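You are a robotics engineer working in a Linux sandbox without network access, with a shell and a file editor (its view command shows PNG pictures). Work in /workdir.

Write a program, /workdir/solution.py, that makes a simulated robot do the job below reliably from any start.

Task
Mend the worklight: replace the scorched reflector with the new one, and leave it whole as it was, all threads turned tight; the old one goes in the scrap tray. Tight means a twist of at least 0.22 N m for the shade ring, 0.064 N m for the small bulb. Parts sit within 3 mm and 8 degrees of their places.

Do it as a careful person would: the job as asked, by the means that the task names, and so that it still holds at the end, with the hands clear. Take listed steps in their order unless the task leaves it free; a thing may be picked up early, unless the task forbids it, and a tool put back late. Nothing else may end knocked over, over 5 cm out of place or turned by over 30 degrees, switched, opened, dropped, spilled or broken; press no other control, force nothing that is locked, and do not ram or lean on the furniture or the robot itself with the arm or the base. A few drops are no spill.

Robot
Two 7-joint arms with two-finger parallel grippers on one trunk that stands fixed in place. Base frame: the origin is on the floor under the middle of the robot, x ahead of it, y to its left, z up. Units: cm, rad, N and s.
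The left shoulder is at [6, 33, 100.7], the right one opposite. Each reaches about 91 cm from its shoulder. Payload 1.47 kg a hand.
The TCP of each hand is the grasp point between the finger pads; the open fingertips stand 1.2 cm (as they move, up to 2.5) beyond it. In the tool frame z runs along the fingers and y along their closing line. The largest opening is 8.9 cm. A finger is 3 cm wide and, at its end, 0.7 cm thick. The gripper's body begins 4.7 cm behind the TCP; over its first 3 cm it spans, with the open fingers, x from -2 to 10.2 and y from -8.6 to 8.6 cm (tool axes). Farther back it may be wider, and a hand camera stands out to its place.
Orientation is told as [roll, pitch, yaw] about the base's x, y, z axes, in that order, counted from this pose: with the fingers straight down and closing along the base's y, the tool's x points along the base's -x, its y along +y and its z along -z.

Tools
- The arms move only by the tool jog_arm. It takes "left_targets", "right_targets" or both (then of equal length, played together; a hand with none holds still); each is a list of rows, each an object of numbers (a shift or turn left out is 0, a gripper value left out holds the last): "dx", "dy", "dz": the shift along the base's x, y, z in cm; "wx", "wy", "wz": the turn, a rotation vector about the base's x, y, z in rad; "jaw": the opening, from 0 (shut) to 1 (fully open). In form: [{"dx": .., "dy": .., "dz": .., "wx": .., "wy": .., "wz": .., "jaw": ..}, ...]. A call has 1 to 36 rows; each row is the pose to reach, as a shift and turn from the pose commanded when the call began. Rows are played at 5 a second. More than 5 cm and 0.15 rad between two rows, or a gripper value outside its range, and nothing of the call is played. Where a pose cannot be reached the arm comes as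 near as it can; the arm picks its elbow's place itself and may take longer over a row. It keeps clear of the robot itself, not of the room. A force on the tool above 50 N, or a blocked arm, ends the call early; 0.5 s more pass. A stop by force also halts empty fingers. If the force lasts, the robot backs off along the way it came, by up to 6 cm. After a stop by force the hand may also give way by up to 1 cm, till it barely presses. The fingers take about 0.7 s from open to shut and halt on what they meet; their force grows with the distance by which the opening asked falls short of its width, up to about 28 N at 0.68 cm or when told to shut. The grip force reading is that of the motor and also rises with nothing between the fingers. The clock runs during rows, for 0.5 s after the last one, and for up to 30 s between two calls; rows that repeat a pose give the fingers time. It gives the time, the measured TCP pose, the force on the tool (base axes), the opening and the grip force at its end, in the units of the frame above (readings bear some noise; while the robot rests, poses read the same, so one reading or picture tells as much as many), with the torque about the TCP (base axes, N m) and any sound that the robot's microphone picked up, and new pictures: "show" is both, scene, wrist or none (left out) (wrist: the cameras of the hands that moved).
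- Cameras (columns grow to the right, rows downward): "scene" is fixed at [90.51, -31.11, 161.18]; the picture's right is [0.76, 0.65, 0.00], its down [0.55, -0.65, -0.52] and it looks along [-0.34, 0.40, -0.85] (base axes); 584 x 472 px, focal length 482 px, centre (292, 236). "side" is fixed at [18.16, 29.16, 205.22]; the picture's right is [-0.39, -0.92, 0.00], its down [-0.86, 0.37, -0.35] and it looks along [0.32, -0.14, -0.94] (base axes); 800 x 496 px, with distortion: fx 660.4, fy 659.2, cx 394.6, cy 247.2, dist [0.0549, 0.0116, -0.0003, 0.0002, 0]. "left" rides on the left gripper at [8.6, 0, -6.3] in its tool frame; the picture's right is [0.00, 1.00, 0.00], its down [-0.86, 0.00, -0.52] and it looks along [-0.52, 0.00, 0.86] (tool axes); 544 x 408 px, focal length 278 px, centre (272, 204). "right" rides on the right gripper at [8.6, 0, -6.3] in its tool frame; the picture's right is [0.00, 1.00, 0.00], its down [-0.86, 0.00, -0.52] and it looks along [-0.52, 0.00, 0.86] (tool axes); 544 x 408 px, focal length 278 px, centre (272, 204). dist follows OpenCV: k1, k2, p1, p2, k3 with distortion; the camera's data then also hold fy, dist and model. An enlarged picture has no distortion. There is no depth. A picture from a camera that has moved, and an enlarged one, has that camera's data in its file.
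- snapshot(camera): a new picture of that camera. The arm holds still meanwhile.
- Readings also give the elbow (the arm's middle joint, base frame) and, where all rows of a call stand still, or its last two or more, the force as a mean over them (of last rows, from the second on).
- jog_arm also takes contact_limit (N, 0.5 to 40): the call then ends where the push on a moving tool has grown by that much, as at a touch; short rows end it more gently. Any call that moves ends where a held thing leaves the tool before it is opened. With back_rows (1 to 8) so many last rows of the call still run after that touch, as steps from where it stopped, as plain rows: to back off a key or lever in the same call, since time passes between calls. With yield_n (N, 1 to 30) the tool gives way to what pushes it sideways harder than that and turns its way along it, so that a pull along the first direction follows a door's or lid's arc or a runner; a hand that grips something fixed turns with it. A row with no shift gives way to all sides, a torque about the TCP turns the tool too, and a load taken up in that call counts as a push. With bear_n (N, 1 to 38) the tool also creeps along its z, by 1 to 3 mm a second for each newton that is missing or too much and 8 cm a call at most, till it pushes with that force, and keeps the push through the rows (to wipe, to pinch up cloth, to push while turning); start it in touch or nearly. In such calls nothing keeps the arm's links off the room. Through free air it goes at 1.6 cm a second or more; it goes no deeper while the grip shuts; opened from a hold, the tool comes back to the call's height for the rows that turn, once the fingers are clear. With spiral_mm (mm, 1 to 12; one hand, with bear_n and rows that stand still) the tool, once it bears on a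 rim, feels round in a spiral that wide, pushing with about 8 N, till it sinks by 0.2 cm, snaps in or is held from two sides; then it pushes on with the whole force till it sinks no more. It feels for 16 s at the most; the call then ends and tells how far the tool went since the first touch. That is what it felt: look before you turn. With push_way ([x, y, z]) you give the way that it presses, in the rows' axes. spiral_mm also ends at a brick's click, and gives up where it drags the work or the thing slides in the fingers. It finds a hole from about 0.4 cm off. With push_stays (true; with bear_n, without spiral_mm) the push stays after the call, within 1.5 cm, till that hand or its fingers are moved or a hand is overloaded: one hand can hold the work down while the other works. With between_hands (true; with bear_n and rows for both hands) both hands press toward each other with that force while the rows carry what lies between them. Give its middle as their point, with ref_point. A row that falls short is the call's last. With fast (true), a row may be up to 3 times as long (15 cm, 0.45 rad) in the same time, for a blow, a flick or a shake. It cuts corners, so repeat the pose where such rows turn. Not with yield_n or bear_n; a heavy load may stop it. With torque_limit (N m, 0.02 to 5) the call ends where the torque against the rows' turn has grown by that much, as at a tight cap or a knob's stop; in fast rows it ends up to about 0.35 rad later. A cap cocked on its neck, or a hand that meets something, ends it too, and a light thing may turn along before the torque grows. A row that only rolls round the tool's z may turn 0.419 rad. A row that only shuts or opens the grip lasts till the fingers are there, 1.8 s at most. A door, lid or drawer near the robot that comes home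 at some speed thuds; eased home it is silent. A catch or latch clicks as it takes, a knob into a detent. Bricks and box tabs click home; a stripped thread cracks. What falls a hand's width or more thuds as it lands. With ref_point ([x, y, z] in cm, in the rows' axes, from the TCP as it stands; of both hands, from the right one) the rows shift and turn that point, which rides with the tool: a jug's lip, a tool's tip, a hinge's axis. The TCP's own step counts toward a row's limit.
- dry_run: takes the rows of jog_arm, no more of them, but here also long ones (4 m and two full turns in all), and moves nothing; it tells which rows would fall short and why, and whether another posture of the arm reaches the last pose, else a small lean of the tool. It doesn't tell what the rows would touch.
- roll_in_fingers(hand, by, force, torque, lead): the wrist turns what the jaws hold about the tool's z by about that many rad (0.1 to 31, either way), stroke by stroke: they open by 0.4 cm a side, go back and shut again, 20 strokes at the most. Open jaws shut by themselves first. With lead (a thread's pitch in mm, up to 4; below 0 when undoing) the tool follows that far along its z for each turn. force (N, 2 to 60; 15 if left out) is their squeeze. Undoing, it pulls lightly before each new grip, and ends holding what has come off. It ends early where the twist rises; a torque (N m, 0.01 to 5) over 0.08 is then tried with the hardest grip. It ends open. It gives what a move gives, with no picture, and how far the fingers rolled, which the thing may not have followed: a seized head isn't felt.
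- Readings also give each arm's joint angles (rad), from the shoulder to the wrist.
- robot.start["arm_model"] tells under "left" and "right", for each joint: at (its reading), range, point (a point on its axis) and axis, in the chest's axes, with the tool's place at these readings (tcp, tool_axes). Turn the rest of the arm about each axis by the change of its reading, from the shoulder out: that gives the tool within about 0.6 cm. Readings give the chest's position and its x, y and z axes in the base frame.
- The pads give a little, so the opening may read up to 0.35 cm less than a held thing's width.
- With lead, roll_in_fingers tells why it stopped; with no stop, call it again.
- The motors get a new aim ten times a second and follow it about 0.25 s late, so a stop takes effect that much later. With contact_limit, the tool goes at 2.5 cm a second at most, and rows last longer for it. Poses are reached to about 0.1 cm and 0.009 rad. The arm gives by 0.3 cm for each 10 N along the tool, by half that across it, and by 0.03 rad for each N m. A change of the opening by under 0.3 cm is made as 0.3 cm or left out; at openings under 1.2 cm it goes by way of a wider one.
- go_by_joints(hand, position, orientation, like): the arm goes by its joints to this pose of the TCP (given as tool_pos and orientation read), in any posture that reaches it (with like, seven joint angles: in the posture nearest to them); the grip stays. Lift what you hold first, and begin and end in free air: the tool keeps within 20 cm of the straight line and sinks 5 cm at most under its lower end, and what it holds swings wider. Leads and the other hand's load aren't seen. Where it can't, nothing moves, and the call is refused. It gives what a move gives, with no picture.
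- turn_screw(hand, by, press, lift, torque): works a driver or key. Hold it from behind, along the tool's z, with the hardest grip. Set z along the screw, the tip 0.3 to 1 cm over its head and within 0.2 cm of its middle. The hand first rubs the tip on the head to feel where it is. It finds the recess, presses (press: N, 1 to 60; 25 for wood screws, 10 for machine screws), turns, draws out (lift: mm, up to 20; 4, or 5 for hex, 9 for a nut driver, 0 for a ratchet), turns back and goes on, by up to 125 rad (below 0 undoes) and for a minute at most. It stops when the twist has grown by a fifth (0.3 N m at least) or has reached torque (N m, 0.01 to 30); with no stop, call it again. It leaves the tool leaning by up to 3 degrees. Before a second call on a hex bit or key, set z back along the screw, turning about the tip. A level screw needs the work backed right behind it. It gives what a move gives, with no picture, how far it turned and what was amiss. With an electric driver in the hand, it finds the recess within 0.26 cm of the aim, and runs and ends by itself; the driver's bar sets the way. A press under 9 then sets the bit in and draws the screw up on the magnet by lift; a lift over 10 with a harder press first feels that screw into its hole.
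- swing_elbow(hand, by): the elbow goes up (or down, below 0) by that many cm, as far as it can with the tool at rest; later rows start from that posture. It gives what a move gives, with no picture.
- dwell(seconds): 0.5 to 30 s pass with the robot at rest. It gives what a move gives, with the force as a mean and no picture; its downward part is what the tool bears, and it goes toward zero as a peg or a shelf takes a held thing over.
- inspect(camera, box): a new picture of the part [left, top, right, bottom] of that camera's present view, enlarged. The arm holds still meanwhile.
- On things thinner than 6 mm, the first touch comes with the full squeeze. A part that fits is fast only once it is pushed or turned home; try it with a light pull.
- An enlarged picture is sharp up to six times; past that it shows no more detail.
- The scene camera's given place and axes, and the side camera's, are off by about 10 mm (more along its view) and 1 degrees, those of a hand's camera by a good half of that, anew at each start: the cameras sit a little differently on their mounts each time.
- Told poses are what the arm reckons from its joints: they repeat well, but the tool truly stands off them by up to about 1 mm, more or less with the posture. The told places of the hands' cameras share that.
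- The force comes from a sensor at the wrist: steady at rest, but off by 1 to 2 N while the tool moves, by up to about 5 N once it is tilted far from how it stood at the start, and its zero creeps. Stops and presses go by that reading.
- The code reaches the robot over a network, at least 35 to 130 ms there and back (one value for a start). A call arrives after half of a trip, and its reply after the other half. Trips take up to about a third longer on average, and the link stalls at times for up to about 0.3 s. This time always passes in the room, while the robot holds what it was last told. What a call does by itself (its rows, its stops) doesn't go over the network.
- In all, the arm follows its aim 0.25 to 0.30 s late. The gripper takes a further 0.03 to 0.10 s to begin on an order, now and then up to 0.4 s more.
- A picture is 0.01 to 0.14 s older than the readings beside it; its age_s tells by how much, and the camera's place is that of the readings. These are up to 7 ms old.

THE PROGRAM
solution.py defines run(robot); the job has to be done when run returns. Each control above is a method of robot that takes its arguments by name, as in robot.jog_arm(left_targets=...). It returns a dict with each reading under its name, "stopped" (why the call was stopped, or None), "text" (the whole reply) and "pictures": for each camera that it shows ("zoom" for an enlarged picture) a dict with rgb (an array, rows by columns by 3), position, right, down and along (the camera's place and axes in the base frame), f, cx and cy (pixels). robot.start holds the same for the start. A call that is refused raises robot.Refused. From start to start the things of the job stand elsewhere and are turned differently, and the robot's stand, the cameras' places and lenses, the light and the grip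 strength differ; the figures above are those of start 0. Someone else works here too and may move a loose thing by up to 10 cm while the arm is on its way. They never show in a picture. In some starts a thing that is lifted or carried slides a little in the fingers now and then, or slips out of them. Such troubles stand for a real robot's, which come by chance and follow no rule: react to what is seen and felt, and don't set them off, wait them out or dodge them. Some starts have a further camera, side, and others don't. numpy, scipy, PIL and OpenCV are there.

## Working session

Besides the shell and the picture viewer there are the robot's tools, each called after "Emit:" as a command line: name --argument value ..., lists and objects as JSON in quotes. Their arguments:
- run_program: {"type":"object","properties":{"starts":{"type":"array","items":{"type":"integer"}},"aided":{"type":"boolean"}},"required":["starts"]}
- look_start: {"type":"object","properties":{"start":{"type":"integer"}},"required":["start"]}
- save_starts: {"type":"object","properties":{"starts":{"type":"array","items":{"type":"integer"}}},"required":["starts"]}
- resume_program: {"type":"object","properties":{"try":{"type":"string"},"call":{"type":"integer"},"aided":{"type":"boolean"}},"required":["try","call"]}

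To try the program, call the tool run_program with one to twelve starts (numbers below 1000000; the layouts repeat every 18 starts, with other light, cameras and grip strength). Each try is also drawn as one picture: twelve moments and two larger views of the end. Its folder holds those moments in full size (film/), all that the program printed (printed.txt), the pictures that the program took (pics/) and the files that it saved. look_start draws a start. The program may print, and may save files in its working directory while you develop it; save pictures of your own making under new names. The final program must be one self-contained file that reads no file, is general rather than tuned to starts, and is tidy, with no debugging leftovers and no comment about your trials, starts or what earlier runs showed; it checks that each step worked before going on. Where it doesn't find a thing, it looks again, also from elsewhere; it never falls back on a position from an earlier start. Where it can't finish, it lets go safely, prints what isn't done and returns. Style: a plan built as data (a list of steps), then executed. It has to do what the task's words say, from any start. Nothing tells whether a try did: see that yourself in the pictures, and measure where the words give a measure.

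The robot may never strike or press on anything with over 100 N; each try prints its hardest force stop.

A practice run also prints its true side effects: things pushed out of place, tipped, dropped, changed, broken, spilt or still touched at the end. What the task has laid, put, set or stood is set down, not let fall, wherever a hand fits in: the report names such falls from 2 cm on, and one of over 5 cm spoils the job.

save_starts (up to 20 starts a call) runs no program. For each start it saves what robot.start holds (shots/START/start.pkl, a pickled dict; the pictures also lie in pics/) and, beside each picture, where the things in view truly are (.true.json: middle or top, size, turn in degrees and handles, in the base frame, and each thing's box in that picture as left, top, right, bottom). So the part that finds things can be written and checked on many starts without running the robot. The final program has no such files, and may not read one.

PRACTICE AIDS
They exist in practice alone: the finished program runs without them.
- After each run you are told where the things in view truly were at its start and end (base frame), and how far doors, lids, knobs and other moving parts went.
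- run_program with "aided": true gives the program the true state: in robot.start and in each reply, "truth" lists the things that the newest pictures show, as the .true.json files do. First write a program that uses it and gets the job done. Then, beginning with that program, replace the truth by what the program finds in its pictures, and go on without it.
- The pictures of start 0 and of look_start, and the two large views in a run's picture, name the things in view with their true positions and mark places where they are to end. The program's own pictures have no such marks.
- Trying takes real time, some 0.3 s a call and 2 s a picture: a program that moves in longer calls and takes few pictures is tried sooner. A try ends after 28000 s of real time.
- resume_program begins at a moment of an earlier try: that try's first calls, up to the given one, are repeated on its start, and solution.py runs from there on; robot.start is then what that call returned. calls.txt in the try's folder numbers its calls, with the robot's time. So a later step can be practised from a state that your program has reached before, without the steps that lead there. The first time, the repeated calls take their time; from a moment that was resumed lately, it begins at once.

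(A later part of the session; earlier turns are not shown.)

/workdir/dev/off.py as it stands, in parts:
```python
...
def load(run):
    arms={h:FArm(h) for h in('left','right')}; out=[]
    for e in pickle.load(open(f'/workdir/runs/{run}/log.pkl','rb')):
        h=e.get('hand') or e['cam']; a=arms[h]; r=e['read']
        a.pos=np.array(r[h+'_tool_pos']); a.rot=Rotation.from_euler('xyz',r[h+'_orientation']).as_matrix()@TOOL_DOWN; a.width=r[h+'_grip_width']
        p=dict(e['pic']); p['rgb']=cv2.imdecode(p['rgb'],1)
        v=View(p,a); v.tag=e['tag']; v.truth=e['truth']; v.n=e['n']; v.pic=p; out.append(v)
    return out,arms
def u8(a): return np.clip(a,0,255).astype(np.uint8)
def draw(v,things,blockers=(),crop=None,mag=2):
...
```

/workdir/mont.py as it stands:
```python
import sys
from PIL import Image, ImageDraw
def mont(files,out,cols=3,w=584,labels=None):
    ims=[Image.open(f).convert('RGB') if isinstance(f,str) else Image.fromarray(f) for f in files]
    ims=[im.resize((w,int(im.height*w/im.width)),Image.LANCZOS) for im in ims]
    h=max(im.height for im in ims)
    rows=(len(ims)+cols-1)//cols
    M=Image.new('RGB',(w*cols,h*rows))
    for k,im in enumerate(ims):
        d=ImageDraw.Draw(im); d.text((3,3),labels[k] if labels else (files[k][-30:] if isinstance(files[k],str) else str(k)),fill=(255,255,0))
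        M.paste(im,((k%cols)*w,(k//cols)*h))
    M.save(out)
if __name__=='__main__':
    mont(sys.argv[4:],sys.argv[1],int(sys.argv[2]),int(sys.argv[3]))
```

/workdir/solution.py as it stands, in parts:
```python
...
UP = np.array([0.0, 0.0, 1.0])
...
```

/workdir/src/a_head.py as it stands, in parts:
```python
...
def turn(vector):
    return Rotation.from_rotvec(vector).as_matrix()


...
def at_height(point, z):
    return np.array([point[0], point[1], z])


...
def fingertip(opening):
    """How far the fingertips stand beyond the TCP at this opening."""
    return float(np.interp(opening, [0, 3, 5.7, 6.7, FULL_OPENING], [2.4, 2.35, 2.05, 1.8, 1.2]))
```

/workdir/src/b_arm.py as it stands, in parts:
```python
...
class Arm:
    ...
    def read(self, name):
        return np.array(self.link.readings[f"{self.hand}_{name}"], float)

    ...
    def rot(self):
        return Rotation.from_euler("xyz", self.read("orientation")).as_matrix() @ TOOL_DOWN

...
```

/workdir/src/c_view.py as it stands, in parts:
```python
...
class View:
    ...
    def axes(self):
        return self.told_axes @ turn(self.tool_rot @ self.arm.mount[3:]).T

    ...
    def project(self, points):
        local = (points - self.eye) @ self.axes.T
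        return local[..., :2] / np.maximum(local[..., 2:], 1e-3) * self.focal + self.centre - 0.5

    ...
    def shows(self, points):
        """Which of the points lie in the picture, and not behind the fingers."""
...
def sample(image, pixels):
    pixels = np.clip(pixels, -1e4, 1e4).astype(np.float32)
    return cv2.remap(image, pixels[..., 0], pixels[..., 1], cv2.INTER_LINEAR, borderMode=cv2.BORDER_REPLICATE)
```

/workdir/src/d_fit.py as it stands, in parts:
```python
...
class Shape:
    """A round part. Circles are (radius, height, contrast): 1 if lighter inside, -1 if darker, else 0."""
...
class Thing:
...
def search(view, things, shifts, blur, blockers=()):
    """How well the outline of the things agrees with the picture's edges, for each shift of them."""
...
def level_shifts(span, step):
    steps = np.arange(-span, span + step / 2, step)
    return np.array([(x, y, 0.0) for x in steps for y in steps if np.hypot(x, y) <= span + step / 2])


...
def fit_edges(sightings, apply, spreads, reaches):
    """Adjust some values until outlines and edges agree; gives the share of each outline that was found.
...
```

View /workdir/v/a.png

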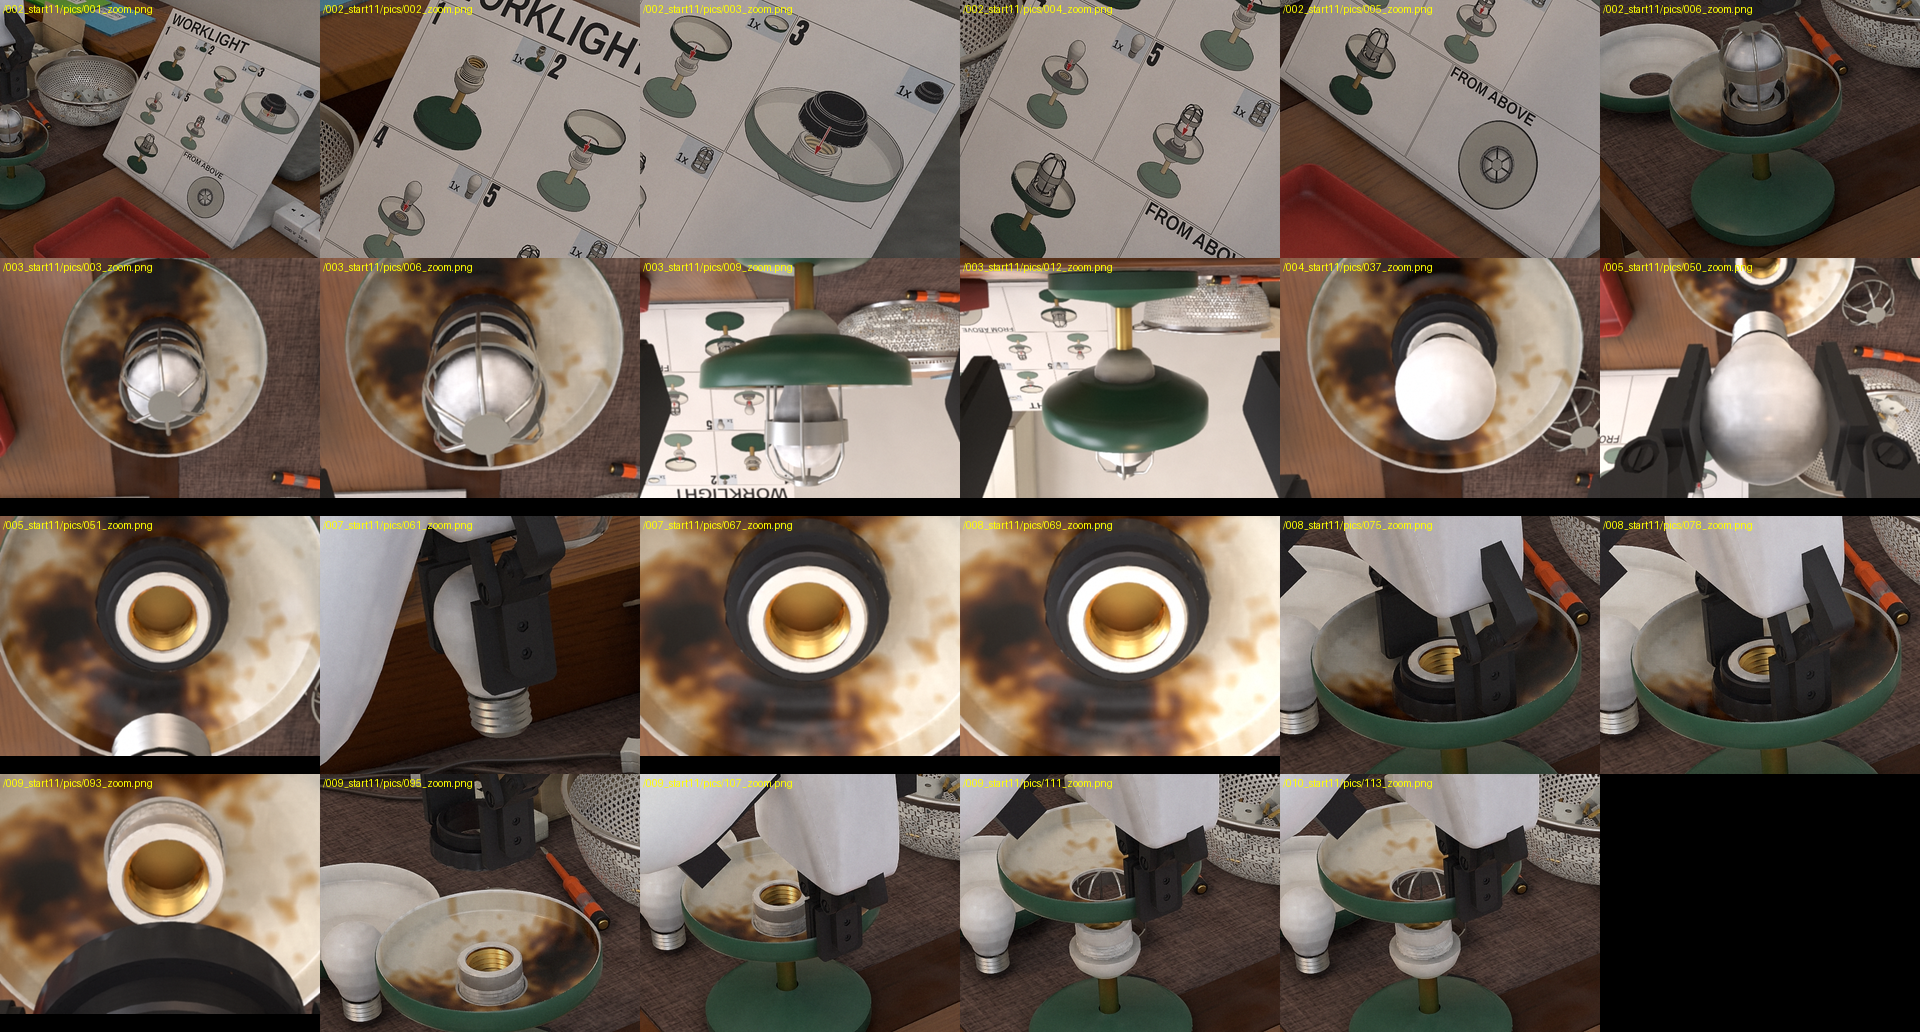

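```bash
cd /workdir && cat > src/e_parts.py <<'E'
# ---------------------------------------------------------------- the worklight

STAND = Shape([(0, 0), (6, 0), (6, 1.2), (0.6, 2), (0.6, 6), (2.4, 7.5), (2.4, 8.4), (2, 8.4), (1.87, 10.6),
               (1.35, 10.6), (1.35, 8.6), (0, 8.6)],
              [(1.87, 10.6, 1), (1.35, 10.6, -1)])
REFLECTOR = Shape([(2.15, 0), (3.3, 0), (6.85, 1.5), (6.85, 3), (6.75, 3), (6.75, 1.55), (3.3, 0.1), (2.15, 0.1)],
                  [(6.85, 3, 1), (2.15, 0.1, -1)])
RING = Shape([(2, 0), (2.9, 0), (2.9, 1.1), (2.45, 1.1), (2.45, 1.9), (2, 1.9)],
             [(2.9, 0, -1), (2.9, 1.1, -1), (2.0, 1.9, 1)])
BULB = Shape([(0, 0), (1.3, 0), (1.3, 2.2), (2.1, 4.5), (2.2, 5.2), (1.9, 6.3), (1.1, 7.1), (0, 7.4)],
             [(1.3, 0, 1)], globe=(2.2, 5.2, 0))
GUARD = Shape([(2.55, 0), (2.7, 0), (2.7, 0.8), (2.55, 0.8), (2.55, 0), (2.62, 3.8), (2.7, 3.8), (2.7, 5.1),
               (2.55, 5.1), (2.62, 7.3), (2.55, 5.1), (2.55, 3.8), (2.62, 3.8)],
              [(0.8, 7.3, 0), (2.7, 5.1, 0), (2.7, 3.8, 0), (2.7, 0.8, 0), (2.7, 0, 0)])
TRAY_SIZE = np.array([19.0, 20.0, 3.5])
TRAY_FLOOR = 0.4


E
cat > src/f_bench.py <<'E'
# ---------------------------------------------------------------- the bench

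CELL = 0.5
GRID = np.stack(np.meshgrid(np.arange(25, 100, CELL), np.arange(-75, 75, CELL), indexing="ij"), -1)


def grid_at(z):
    return np.dstack([GRID, np.full(GRID.shape[:2], z)])


def cells_of(points):
    index = np.rint((points[..., :2] - GRID[0, 0]) / CELL).astype(int)
    return tuple(np.moveaxis(np.clip(index, 0, np.array(GRID.shape[:2]) - 1), -1, 0))


def distances_from(point):
    return np.linalg.norm(GRID - point[:2], axis=-1)


def plan_view(view, z):
    """The picture as it falls on a level plane: its colours there, and where it shows any."""
    points = grid_at(z)
    return sample(cv2.GaussianBlur(view.rgb, (0, 0), 1.0), view.project(points)) + 4, view.shows(points)


def is_green(colours):
    return (colours[..., 1] - colours[..., 0]) > 0.07 * colours.sum(-1)


def is_red(colours):
    return colours @ (1, -2, 1) > 0.29 * colours.sum(-1)


def is_table(colours):
    return (colours[..., 0] > 1.12 * colours[..., 1]) & ~is_red(colours)


def table_height(views):
    """The height at which neighbouring views of one hand agree best."""
    def detail(view, z):
        colours, seen = plan_view(view, z)
        tones = np.log(colours.mean(-1))
        return np.tanh(20 * (cv2.GaussianBlur(tones, (0, 0), 1) - cv2.GaussianBlur(tones, (0, 0), 3))), seen

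    def agreement(z):
        total = 0.0
        for pair in zip(views[::2], views[1::2]):
            (a, seen_a), (b, seen_b) = (detail(view, z) for view in pair)
            a, b = a[seen_a & seen_b], b[seen_a & seen_b]
            total += a @ b / np.sqrt((a @ a) * (b @ b) + 1e-6)
        return total

    return float(max(np.arange(60, 88, 1.0), key=agreement))


def find_green_base(views, table):
    """Where the lamp's green base stands, roughly, or None."""
    green = np.any([is_green(colours) & seen for colours, seen in (plan_view(v, table + 1.2) for v in views)], 0)
    reach = np.hypot(*np.mgrid[-16:17, -16:17]) * CELL
    disc = np.where(reach <= STAND.radius, 1.0, -0.7 * (reach <= 8)) / np.sum(reach <= STAND.radius)
    scores = cv2.filter2D(green.astype(np.float32), -1, disc)
    return at_height(GRID.reshape(-1, 2)[scores.argmax()], table) if scores.max() > 0.25 else None


@dataclass
class Tray:
    foot: np.ndarray
    yaw: float

    def corners(self, height=0.0):
        signs = np.array([(1, 1, 0), (-1, 1, 0), (-1, -1, 0), (1, -1, 0)])
        return self.foot + height * UP + (signs * TRAY_SIZE / 2) @ turn(self.yaw * UP).T

    def covers(self, margin):
        local = (grid_at(0) - self.foot) @ turn(self.yaw * UP)
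        return (np.abs(local[..., :2]) < TRAY_SIZE[:2] / 2 + margin).all(-1)


def find_tray(views, table, blockers=()):
    """The red tray, or None."""
    votes = np.zeros(GRID.shape[:2], np.float32)
    for view in views:
        colours, seen = plan_view(view, table + 2.5)
        seen &= ~shadow(view, blockers, table + 2.5)
        steepness = (view.eye[2] - table) / np.linalg.norm(grid_at(table) - view.eye, axis=-1)
        votes += np.where(is_red(colours), 1.0, -1.0) * seen * steepness ** 6
    votes = np.tanh(4 * votes)
    best = (-np.inf, None)
    offsets = np.dstack([*np.mgrid[-36:37, -36:37] * CELL, np.zeros((73, 73))])
    for yaw in np.arange(-np.pi / 4, np.pi / 4, 0.06):
        beyond = (np.abs(offsets @ turn(yaw * UP))[..., :2] - TRAY_SIZE[:2] / 2).max(-1)
        pattern = np.where(beyond < 0.3, 1.0, -1.0 * (beyond < 2.5)) / np.sum(beyond < 2.5)
        scores = cv2.filter2D(votes, -1, pattern, borderType=cv2.BORDER_CONSTANT)
        if scores.max() > best[0]:
            best = (scores.max(), Tray(at_height(GRID.reshape(-1, 2)[scores.argmax()], table), yaw))
    return best[1] if best[0] > 0.5 else None


def shadow(view, things, z, margin=0.8):
    """The cells of a level plane that these things hide from the view."""
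    hidden = np.zeros(GRID.shape[:2], bool)
    for thing in things:
        for r, height in thing.shape.section:
            point = thing.at(height)
            growth = (view.eye[2] - z) / max(view.eye[2] - point[2], 1.0)
            hidden |= distances_from(view.eye + growth * (point - view.eye)) < growth * r + margin
    return hidden


class Bench:
    """The table top: its height, where it is bare, and where other people's things are."""

    def __init__(self, views, height, things, tray):
        self.height = height
        nearest = np.full(GRID.shape[:2], np.inf)
        self.bare = np.zeros(GRID.shape[:2], bool)
        self.tone = np.zeros(GRID.shape[:2])
        for view in views:
            colours, seen = plan_view(view, height)
            distance = np.where(seen & ~shadow(view, things, height), distances_from(view.eye), np.inf)
            better = distance < nearest
            self.bare[better], nearest[better] = is_table(colours)[better], distance[better]
            self.tone[better] = colours.mean(-1)[better]
        self.bare |= tray.covers(2.5)
        for thing in things:
            self.bare |= distances_from(thing.foot) < thing.shape.radius + 1.5
        self.bare |= ~ndimage.binary_opening(~self.bare, np.ones((2, 2)))
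        solid = ndimage.binary_erosion(self.bare, np.ones((5, 1)))
        front = int(np.median(solid.argmax(0)[solid.any(0)]))
        self.bare[:front] = False
        self.clutter = ~self.bare
        self.clutter[:front + 8] = False

    def tops(self, things, tray, margin):
        """How high the things stand above each cell, with a margin round them."""
        near_clutter = ndimage.distance_transform_edt(~self.clutter) * CELL < margin
        tops = self.height + np.maximum(25.0 * near_clutter, TRAY_SIZE[2] * tray.covers(margin + 0.7))
        for thing in things:
            for r, z in thing.shape.section:
                point = thing.at(z)
                top = point[2] + r * np.hypot(*thing.axis[:2])
                tops = np.maximum(tops, top * (distances_from(point) < r + margin))
        return tops


def hand_underside(opening):
    """Points on the lower side of the hand, in its own axes."""
    half = opening / 2
    slabs = [(fingertip(opening), 1.5, -1.5, half + 0.9), (0.0, 1.5, -1.5, half + 1.8), (-2.0, 1.5, -1.5, half + 3.5),
             (-4.4, 2.5, -2.0, 8.6), (-4.4, 10.2, 2.5, 4.6), (-7.7, 5.0, -5.0, 5.0)]
    return np.array([(x, y, z) for z, front, back, wide in slabs
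                     for x in np.linspace(back, front, 5) for y in np.linspace(-wide, wide, 9)])


def hand_fits(tops, table, pos, rot, opening):
    points = pos + hand_underside(opening) @ rot.T
    below = tops[cells_of(points)]
    return bool(np.all((below <= table) | (points[:, 2] > below + 0.8)))


E
cat > dev/t4.py <<'E'
exec(open('/workdir/dev/off.py').read())
import time
ims=[]
for run in sorted(glob.glob('runs/018*')):
    V,arms=load(run[5:]); t0=time.time()
    T={}
    for v in V: T.update(v.truth)
    L=np.array(T['worklight']['centre']); N=np.array(T['new reflector']['centre']); Y=np.array(T['scrap tray']['centre'])
    S=V[:4]; z=table_height(S); b=find_green_base(S,z)
    things=[Thing('l',STAND,b),Thing('o',REFLECTOR,b+8.4*UP),Thing('b',BULB,b+8.6*UP),Thing('g',GUARD,b+9.7*UP)]
    tr=find_tray(S,z,things)
    things.append(Thing('n',REFLECTOR,at_height(N,z)))
    B=Bench(S,z,things,tr)
    print(run,z,(b-L)[:2],(tr.foot-Y)[:2],round(np.degrees(tr.yaw)-90),T['scrap tray']['yaw'],round(time.time()-t0,1))
    im=np.dstack([B.clutter*200,B.bare*np.clip(B.tone*2,40,255),(B.tops(things,tr,1)>z)*150])
    ims.append(u8(im[::-1,::-1]))
mont(ims,'v/a.png',3,600)
E
python3 dev/t4.py
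```

```text
runs/018_start18 73.0 [ 0.  -0.7] [0.4 0.2] -104 -102.0 1.7
runs/018_start19 73.0 [-0.2 -0.1] [0.6 0.4] -80 -80.0 1.6
runs/018_start21 73.0 [ 0.  -0.5] [0. 0.] -90 -87.0 1.6Traceback (most recent call last):
  File "/workdir/dev/t4.py", line 8, in <module>
    L=np.array(T['worklight']['centre']); N=np.array(T['new reflector']['centre']); Y=np.array(T['scrap tray']['centre'])
                                                                                               ~^^^^^^^^^^^^^^
KeyError: 'scrap tray'
```

View /workdir/v/a.png

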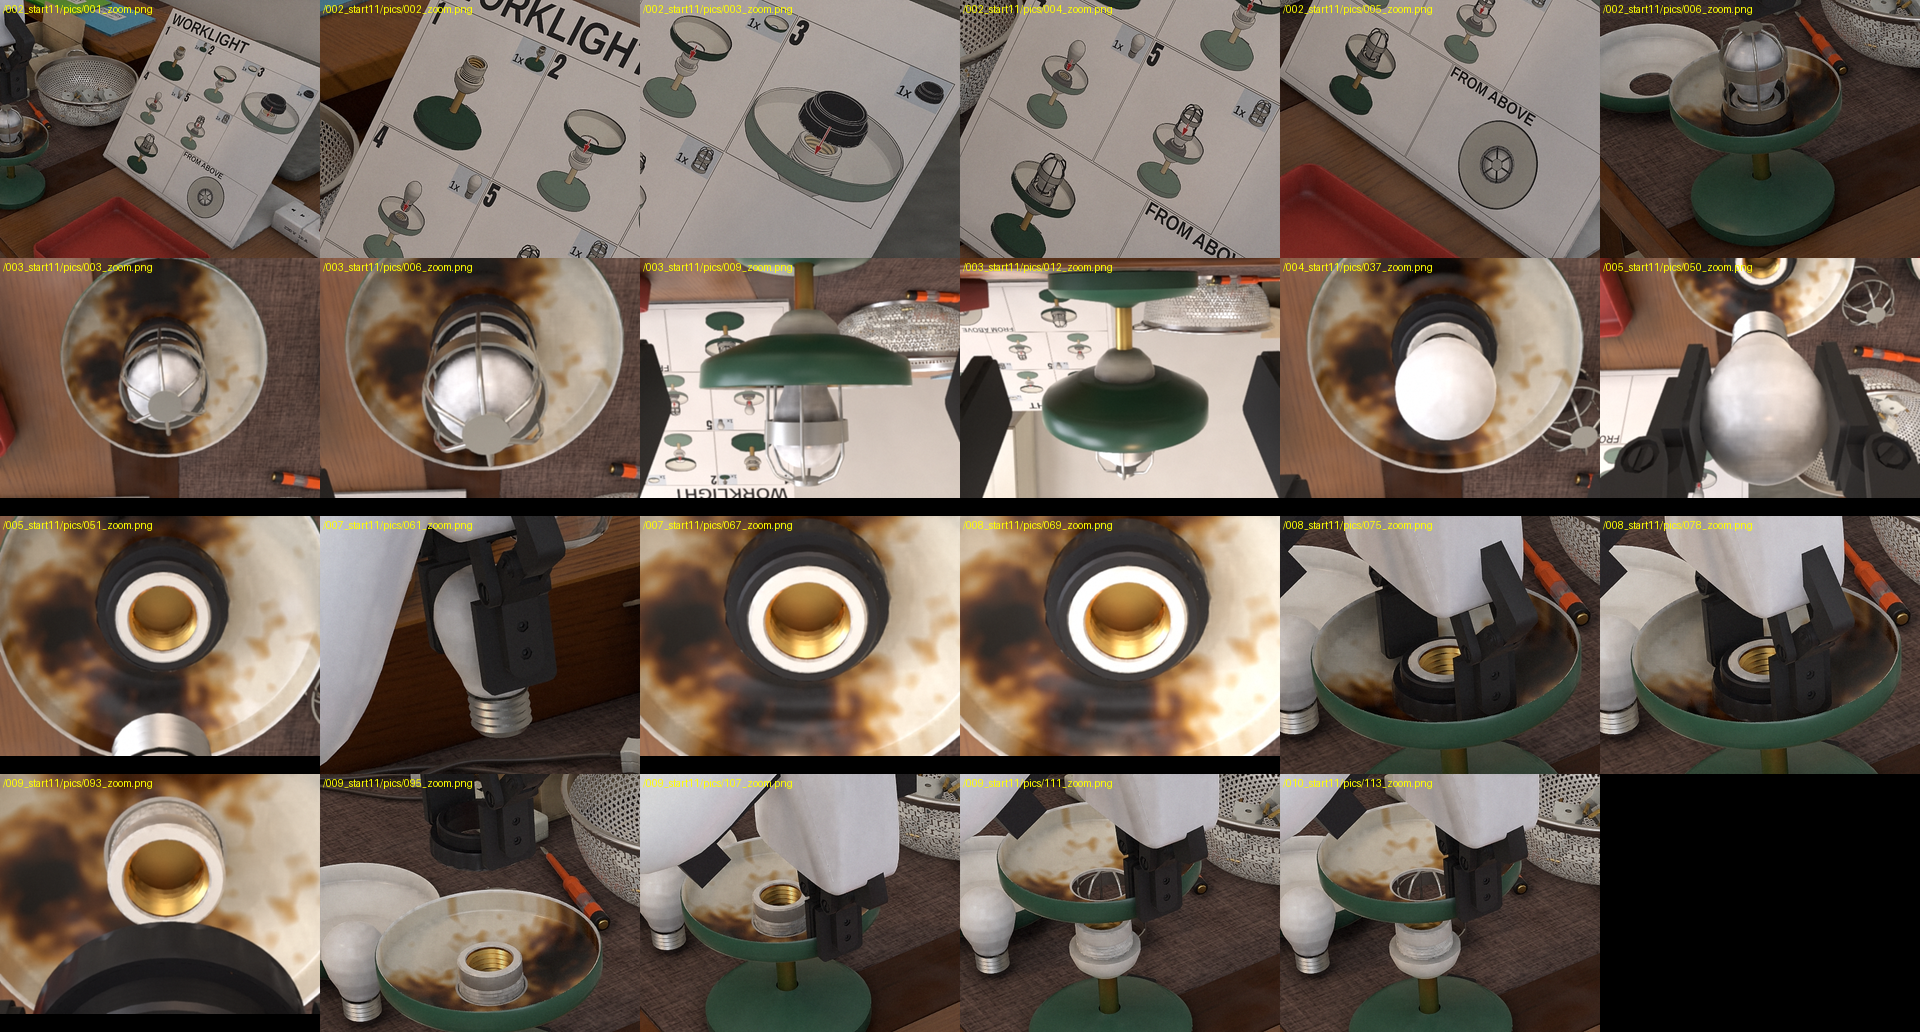

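```bash
cd /workdir && sed -i "s/Y=np.array(T\['scrap tray'\]\['centre'\])/T.setdefault('scrap tray',dict(centre=[0,0,0],yaw=0)); Y=np.array(T['scrap tray']['centre'])/" dev/t4.py && python3 dev/t4.py
```

```text
runs/018_start18 73.0 [ 0.  -0.7] [0.4 0.2] -104 -102.0 1.6
runs/018_start19 73.0 [-0.2 -0.1] [0.6 0.4] -80 -80.0 1.6
runs/018_start21 73.0 [ 0.  -0.5] [0. 0.] -90 -87.0 1.6
runs/018_start23 72.0 [0.  0.7] [ 74. -30.] -90 0 1.6
runs/018_start27 73.0 [-0.7  0.2] [-0.6  0. ] -83 -82.0 1.5
runs/018_start28 72.0 [ 0.  -0.1] [0.5 0.1] -90 -86.0 1.5
runs/018_start32 72.0 [-0.6 -5.4] [-0.8 -0.3] -90 -85.0 1.5Traceback (most recent call last):
  File "/workdir/dev/t4.py", line 13, in <module>
    B=Bench(S,z,things,tr)
  File "/workdir/src/f_bench.py", line 124, in __init__
    self.bare |= tray.covers(2.5)
                 ^^^^^^^^^^^
AttributeError: 'NoneType' object has no attribute 'covers'
```

View /workdir/v/a.png

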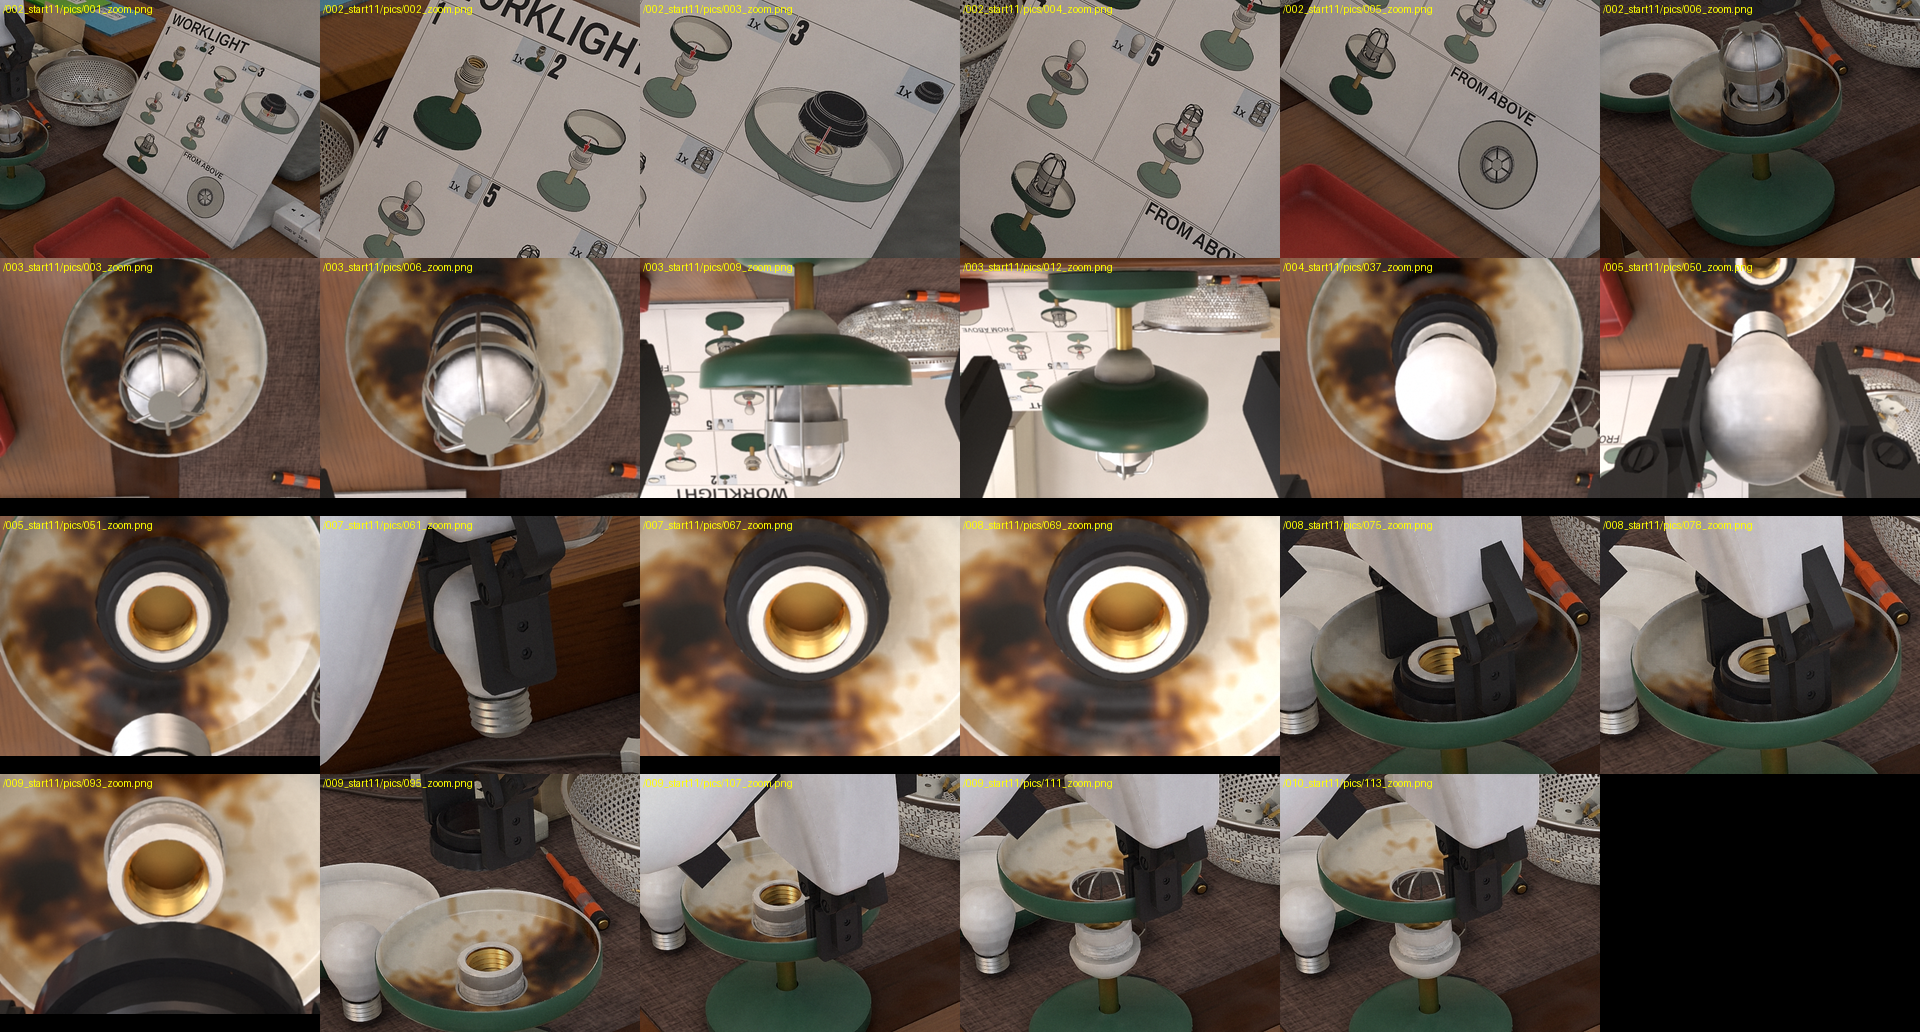

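```bash
cd /workdir && cat > dev/t5.py <<'E'
exec(open('/workdir/dev/off.py').read())
for run in sorted(glob.glob('runs/018*')):
    V,arms=load(run[5:])
    T={}
    for v in V: T.update(v.truth)
    T.setdefault('scrap tray',dict(centre=[73,-31.3,0]))
    L=np.array(T['worklight']['centre']); Y=np.array(T['scrap tray']['centre'])
    o=[]
    for v in V[:4]:
        c,seen=plan_view(v,73.2)
        th=[Thing('o',REFLECTOR,at_height(L,80.4))]
        m=seen&(distances_from(L)<5)&~shadow(v,th,73.2)
        g=(c[...,1]-c[...,0])/c.sum(-1); r=c@(1,-2,1)/c.sum(-1)
        t=seen&(distances_from(Y)<7); w=seen&(distances_from(Y-[0,20,0])<6); mat=seen&(distances_from(np.array(T['new reflector']['centre'])+[0,13,0])<4)
        f=lambda a,m:f'{np.median(a[m]):.2f}' if m.sum()>10 else ' -- '
        rg=c[...,0]/c[...,1]
        o.append(f'g{f(g,m)}({m.sum():3d}) r{f(r,t)} w{f(r,w)} m{f(rg,mat)}')
    print(run[-2:],' | '.join(o))
E
python3 dev/t5.py
```

```text
18 g -- (  0) r0.30 w0.06 m1.25 | g0.08( 58) r0.25 w --  m1.25 | g0.09( 31) r0.34 w0.06 m --  | g0.13(118) r0.35 w0.06 m -- 
19 g -- (  0) r0.29 w --  m1.27 | g0.08(158) r --  w --  m1.31 | g -- (  0) r0.31 w0.05 m1.24 | g0.13(156) r0.33 w0.04 m -- 
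21 g -- (  0) r0.29 w0.05 m1.28 | g0.10( 77) r --  w --  m1.27 | g0.10( 37) r0.33 w0.05 m --  | g0.13(162) r0.34 w0.05 m -- 
23 g -- (  0) r0.28 w --  m1.26 | g0.10( 91) r --  w --  m1.23 | g0.09( 85) r0.31 w0.05 m --  | g0.13( 61) r0.33 w0.05 m -- 
27 g0.10( 97) r --  w --  m1.24 | g -- (  0) r --  w --  m1.27 | g -- (  0) r0.30 w0.06 m1.26 | g0.10( 32) r0.33 w0.06 m -- 
28 g0.10( 15) r0.27 w --  m1.28 | g0.08(200) r --  w --  m1.31 | g -- (  0) r0.32 w0.06 m1.32 | g0.12( 98) r0.35 w0.07 m -- 
32 g -- (  0) r0.28 w --  m1.26 | g0.12( 17) r --  w --  m1.23 | g0.11( 54) r0.32 w0.06 m --  | g -- (  0) r0.34 w0.06 m -- 
35 g -- (  0) r0.27 w --  m1.26 | g0.10( 59) r --  w --  m1.27 | g0.12( 11) r0.29 w0.04 m --  | g0.13(164) r0.32 w0.04 m -- 
```

```bash
cd /workdir && python3 - <<'E'
s=open('src/f_bench.py').read()
a=s.index("def find_green_base"); b=s.index("@dataclass\nclass Tray")
s=s[:a]+'''def find_green_base(views, table, shade):
    """Where the lamp's green base stands, roughly, or None. A shade of the given radius hides part of it."""
    plans = [plan_view(view, table + 1.2) for view in views]
    green = np.any([is_green(colours) & seen for colours, seen in plans], 0)
    if not green.any():
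        return None
    places = grid_at(table)[ndimage.distance_transform_edt(~green) * CELL < STAND.radius]
    cells = places[:, None] + level_shifts(STAND.radius - 0.5, 0.75)
    scores = np.zeros(len(places))
    for view, (colours, seen) in zip(views, plans):
        growth = (view.eye[2] - table - 1.2) / (view.eye[2] - table - 10.5)
        middles = view.eye + growth * (places - view.eye)
        in_sight = np.linalg.norm((cells - middles[:, None])[..., :2], axis=-1) > growth * shade
        scores += ((np.where(is_green(colours), 1.0, -0.7) * seen)[cells_of(cells)] * in_sight).mean(1)
    return places[scores.argmax()] if scores.max() > 0.1 else None


'''+s[b:]
s=s.replace("> 0.07 * colours","> 0.04 * colours").replace("> 0.29 * colours","> 0.2 * colours")
open('src/f_bench.py','w').write(s)
E
sed -i 's/find_green_base(S,z)/find_green_base(S,z,6.85)/' dev/t4.py; python3 dev/t4.py
```

```text
runs/018_start18 73.0 [0.5 0.3] [0.4 0.2] -101 -102.0 1.9
runs/018_start19 73.0 [0.3 0.4] [0.6 0.4] -80 -80.0 1.8
runs/018_start21 73.0 [ 0.  -0.5] [0. 0.] -87 -87.0 1.8
runs/018_start23 72.0 [1.  1.2] [ 74. -30.] -90 0 1.7
runs/018_start27 73.0 [-0.2 -0.3] [-0.6 -0.5] -83 -82.0 1.7
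runs/018_start28 72.0 [0.  0.4] [0.5 0.1] -87 -86.0 1.8
runs/018_start32 72.0 [-0.1 -0.4] [-0.8 -0.3] -87 -85.0 1.8
runs/018_start35 74.0 [-0.4 -0.5] [ 0.  -0.3] -90 -92.0 1.9
```

View /workdir/v/a.png

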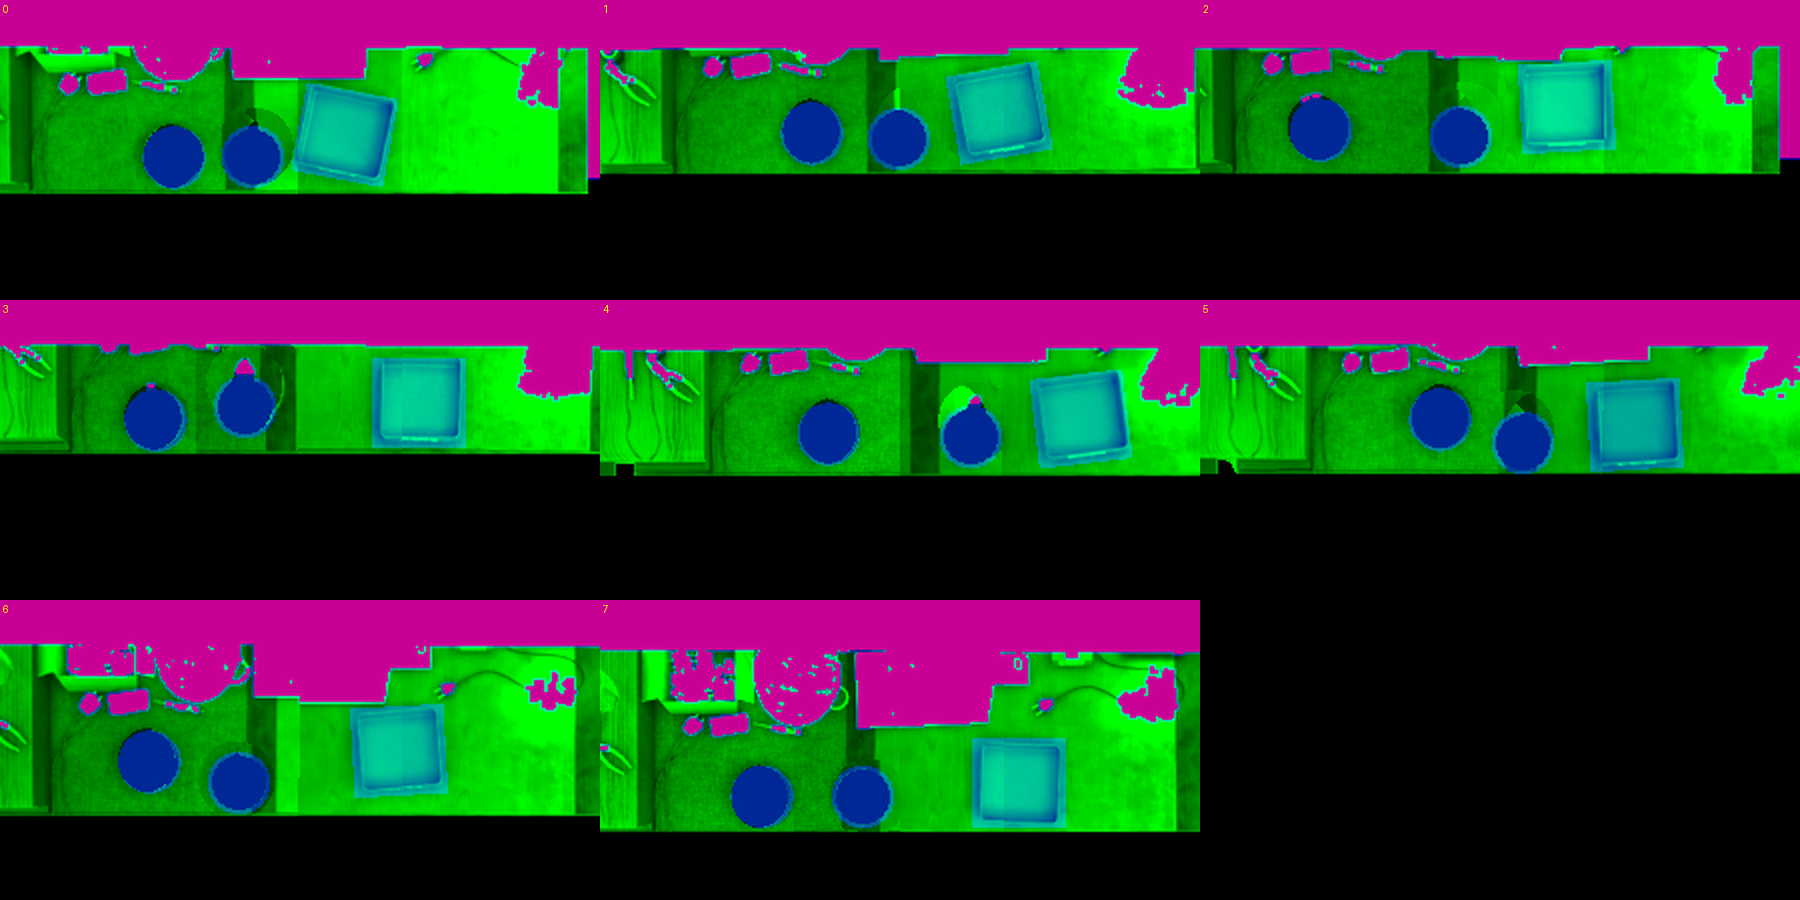

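```bash
cd /workdir && cat >> src/d_fit.py <<'E'
def shifter(things, axes):
    """For fit_edges: moves the things together along these directions."""
    homes = [thing.foot.copy() for thing in things]

    def apply(values):
        for thing, home in zip(things, homes):
            thing.foot = home + values @ np.array(axes, float)
    return apply


def sightings_of(views, things, blockers=()):
    return [(view, thing, [other for other in (*things, *blockers) if other is not thing])
            for view in views for thing in things]


E
cat >> dev/off.py <<'E'
def truths(V):
    T={}
    for v in V: T.update(v.truth)
    return T
def calib(views,arm,things,blockers=(),verbose=False):
    home=[t.foot.copy() for t in things]; seen=[]
    for v in views:
        for t,h in zip(things,home): t.foot=h.copy()
        best=(-9,None)
        for dz in(-1.6,-.8,0,.8,1.6):
            sh=level_shifts(2.5,.25)+dz*UP; sc=search(v,things,sh,.16,blockers)
            if sc.max()>best[0]: best=(sc.max(),sh[sc.argmax()])
        shifter(things,np.eye(3))(best[1])
        sup=fit_edges(sightings_of([v],things,blockers),shifter(things,np.eye(3)),[.5]*3,[.4,.25,.15])
        seen.append(things[0].foot-home[0])
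        if verbose: print('   ',round(best[0],2),seen[-1],np.array(sup))
    A=np.vstack([np.hstack([np.eye(3)[:,:2],-v.tool_rot]) for v in views]); x=np.linalg.lstsq(A,np.concatenate(seen),rcond=None)[0]
    for t,h in zip(things,home): t.foot=h+[x[0],x[1],0]
    m0=arm.mount+np.r_[x[2:],0,0,0]; mv=shifter(things,np.eye(3)[:2])
    def ap(val):
        mv(val[:2]); arm.mount=m0+val[2:]
    ap(np.zeros(8))
    return fit_edges(sightings_of(views,things,blockers),ap,[.5]*5+[.012]*3,[.3,.2,.12,.1])
E
cat > dev/t6.py <<'E'
exec(open('/workdir/dev/off.py').read())
import time
ims=[]
REFLECTOR.circles=[(6.85,3,1)]
for run in sorted(glob.glob('runs/018*')):
    V,arms=load(run[5:]); t0=time.time(); T=truths(V)
    L=at_height(T['worklight']['centre'],72)
    for h,views in(('left',V[4:7]),('right',V[7:10])):
        things=[Thing('o',REFLECTOR,L+8.4*UP),Thing('g',GUARD,L+9.7*UP)]; bl=[Thing('b',BULB,L+8.6*UP)]
        sup=calib(views,arms[h],things,bl)
        print(run[-2:],h,(things[0].foot-L)[:2],arms[h].mount,np.round(sup,2),round(time.time()-t0,1))
        ims.append(draw(views[1],things,bl,1.1,3))
mont(ims[:6],'v/a.png',3,640)
E
python3 dev/t6.py
```

```text
18 left [-0.005  0.084] [-0.217  0.432 -0.591 -0.     0.005 -0.   ] [0.89 0.55 0.73 0.58 0.55 0.6 ] 0.9
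18 right [0.063 0.054] [-0.675  0.161  0.785  0.005  0.008  0.   ] [0.68 0.56 0.86 0.62 0.31 0.48] 1.8
19 left [-0.071  0.089] [ 0.119 -0.162 -0.567  0.008 -0.004 -0.001] [0.85 0.61 0.88 0.54 0.67 0.6 ] 0.8
19 right [-0.002 -0.026] [-0.732 -0.231  0.137 -0.002  0.001  0.   ] [0.93 0.62 0.87 0.62 0.71 0.61] 1.6
21 left [-0.029  0.006] [-0.267 -0.361  0.334  0.004  0.007 -0.   ] [0.95 0.6  0.84 0.59 0.69 0.63] 0.8
21 right [0.043 0.068] [ 0.002  0.285 -0.674  0.005  0.008 -0.001] [0.92 0.62 0.8  0.6  0.8  0.55] 1.6
23 left [0.109 0.105] [ 0.298  0.109 -0.806 -0.001  0.006  0.   ] [0.91 0.58 0.86 0.54 0.84 0.58] 0.8
23 right [-0.019  0.138] [ 0.026  0.369 -0.629 -0.005 -0.006 -0.006] [0.42 0.62 0.87 0.51 0.78 0.56] 1.6
27 left [ 0.054 -0.057] [-0.057 -0.252  0.142 -0.008  0.004 -0.   ] [0.93 0.56 0.88 0.64 0.65 0.65] 0.8
27 right [0.026 0.086] [ 0.609 -0.582 -0.413 -0.    -0.004 -0.   ] [0.87 0.47 0.72 0.49 0.83 0.55] 1.6
28 left [ 0.069 -0.012] [ 0.064  0.316 -1.505  0.002  0.01  -0.   ] [0.91 0.56 0.67 0.66 0.65 0.61] 0.8
28 right [0.081 0.099] [-0.019 -0.343 -0.375 -0.004  0.009 -0.   ] [0.8  0.54 0.81 0.62 0.57 0.62] 1.6
32 left [ 0.074 -0.085] [ 0.277 -0.026 -0.067 -0.002  0.009  0.   ] [0.92 0.56 0.82 0.59 0.49 0.59] 0.8
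32 right [0.012 0.13 ] [ 1.406 -0.662 -1.524 -0.008  0.     0.001] [0.79 0.6  0.82 0.48 0.6  0.53] 1.6
35 left [0.014 0.056] [-0.164 -0.122 -0.572 -0.003  0.013  0.   ] [0.95 0.62 0.85 0.65 0.75 0.69] 0.8
35 right [-0.031 -0.057] [-0.262 -0.267  0.795  0.003 -0.007 -0.   ] [0.76 0.58 0.84 0.56 0.64 0.57] 1.6
```

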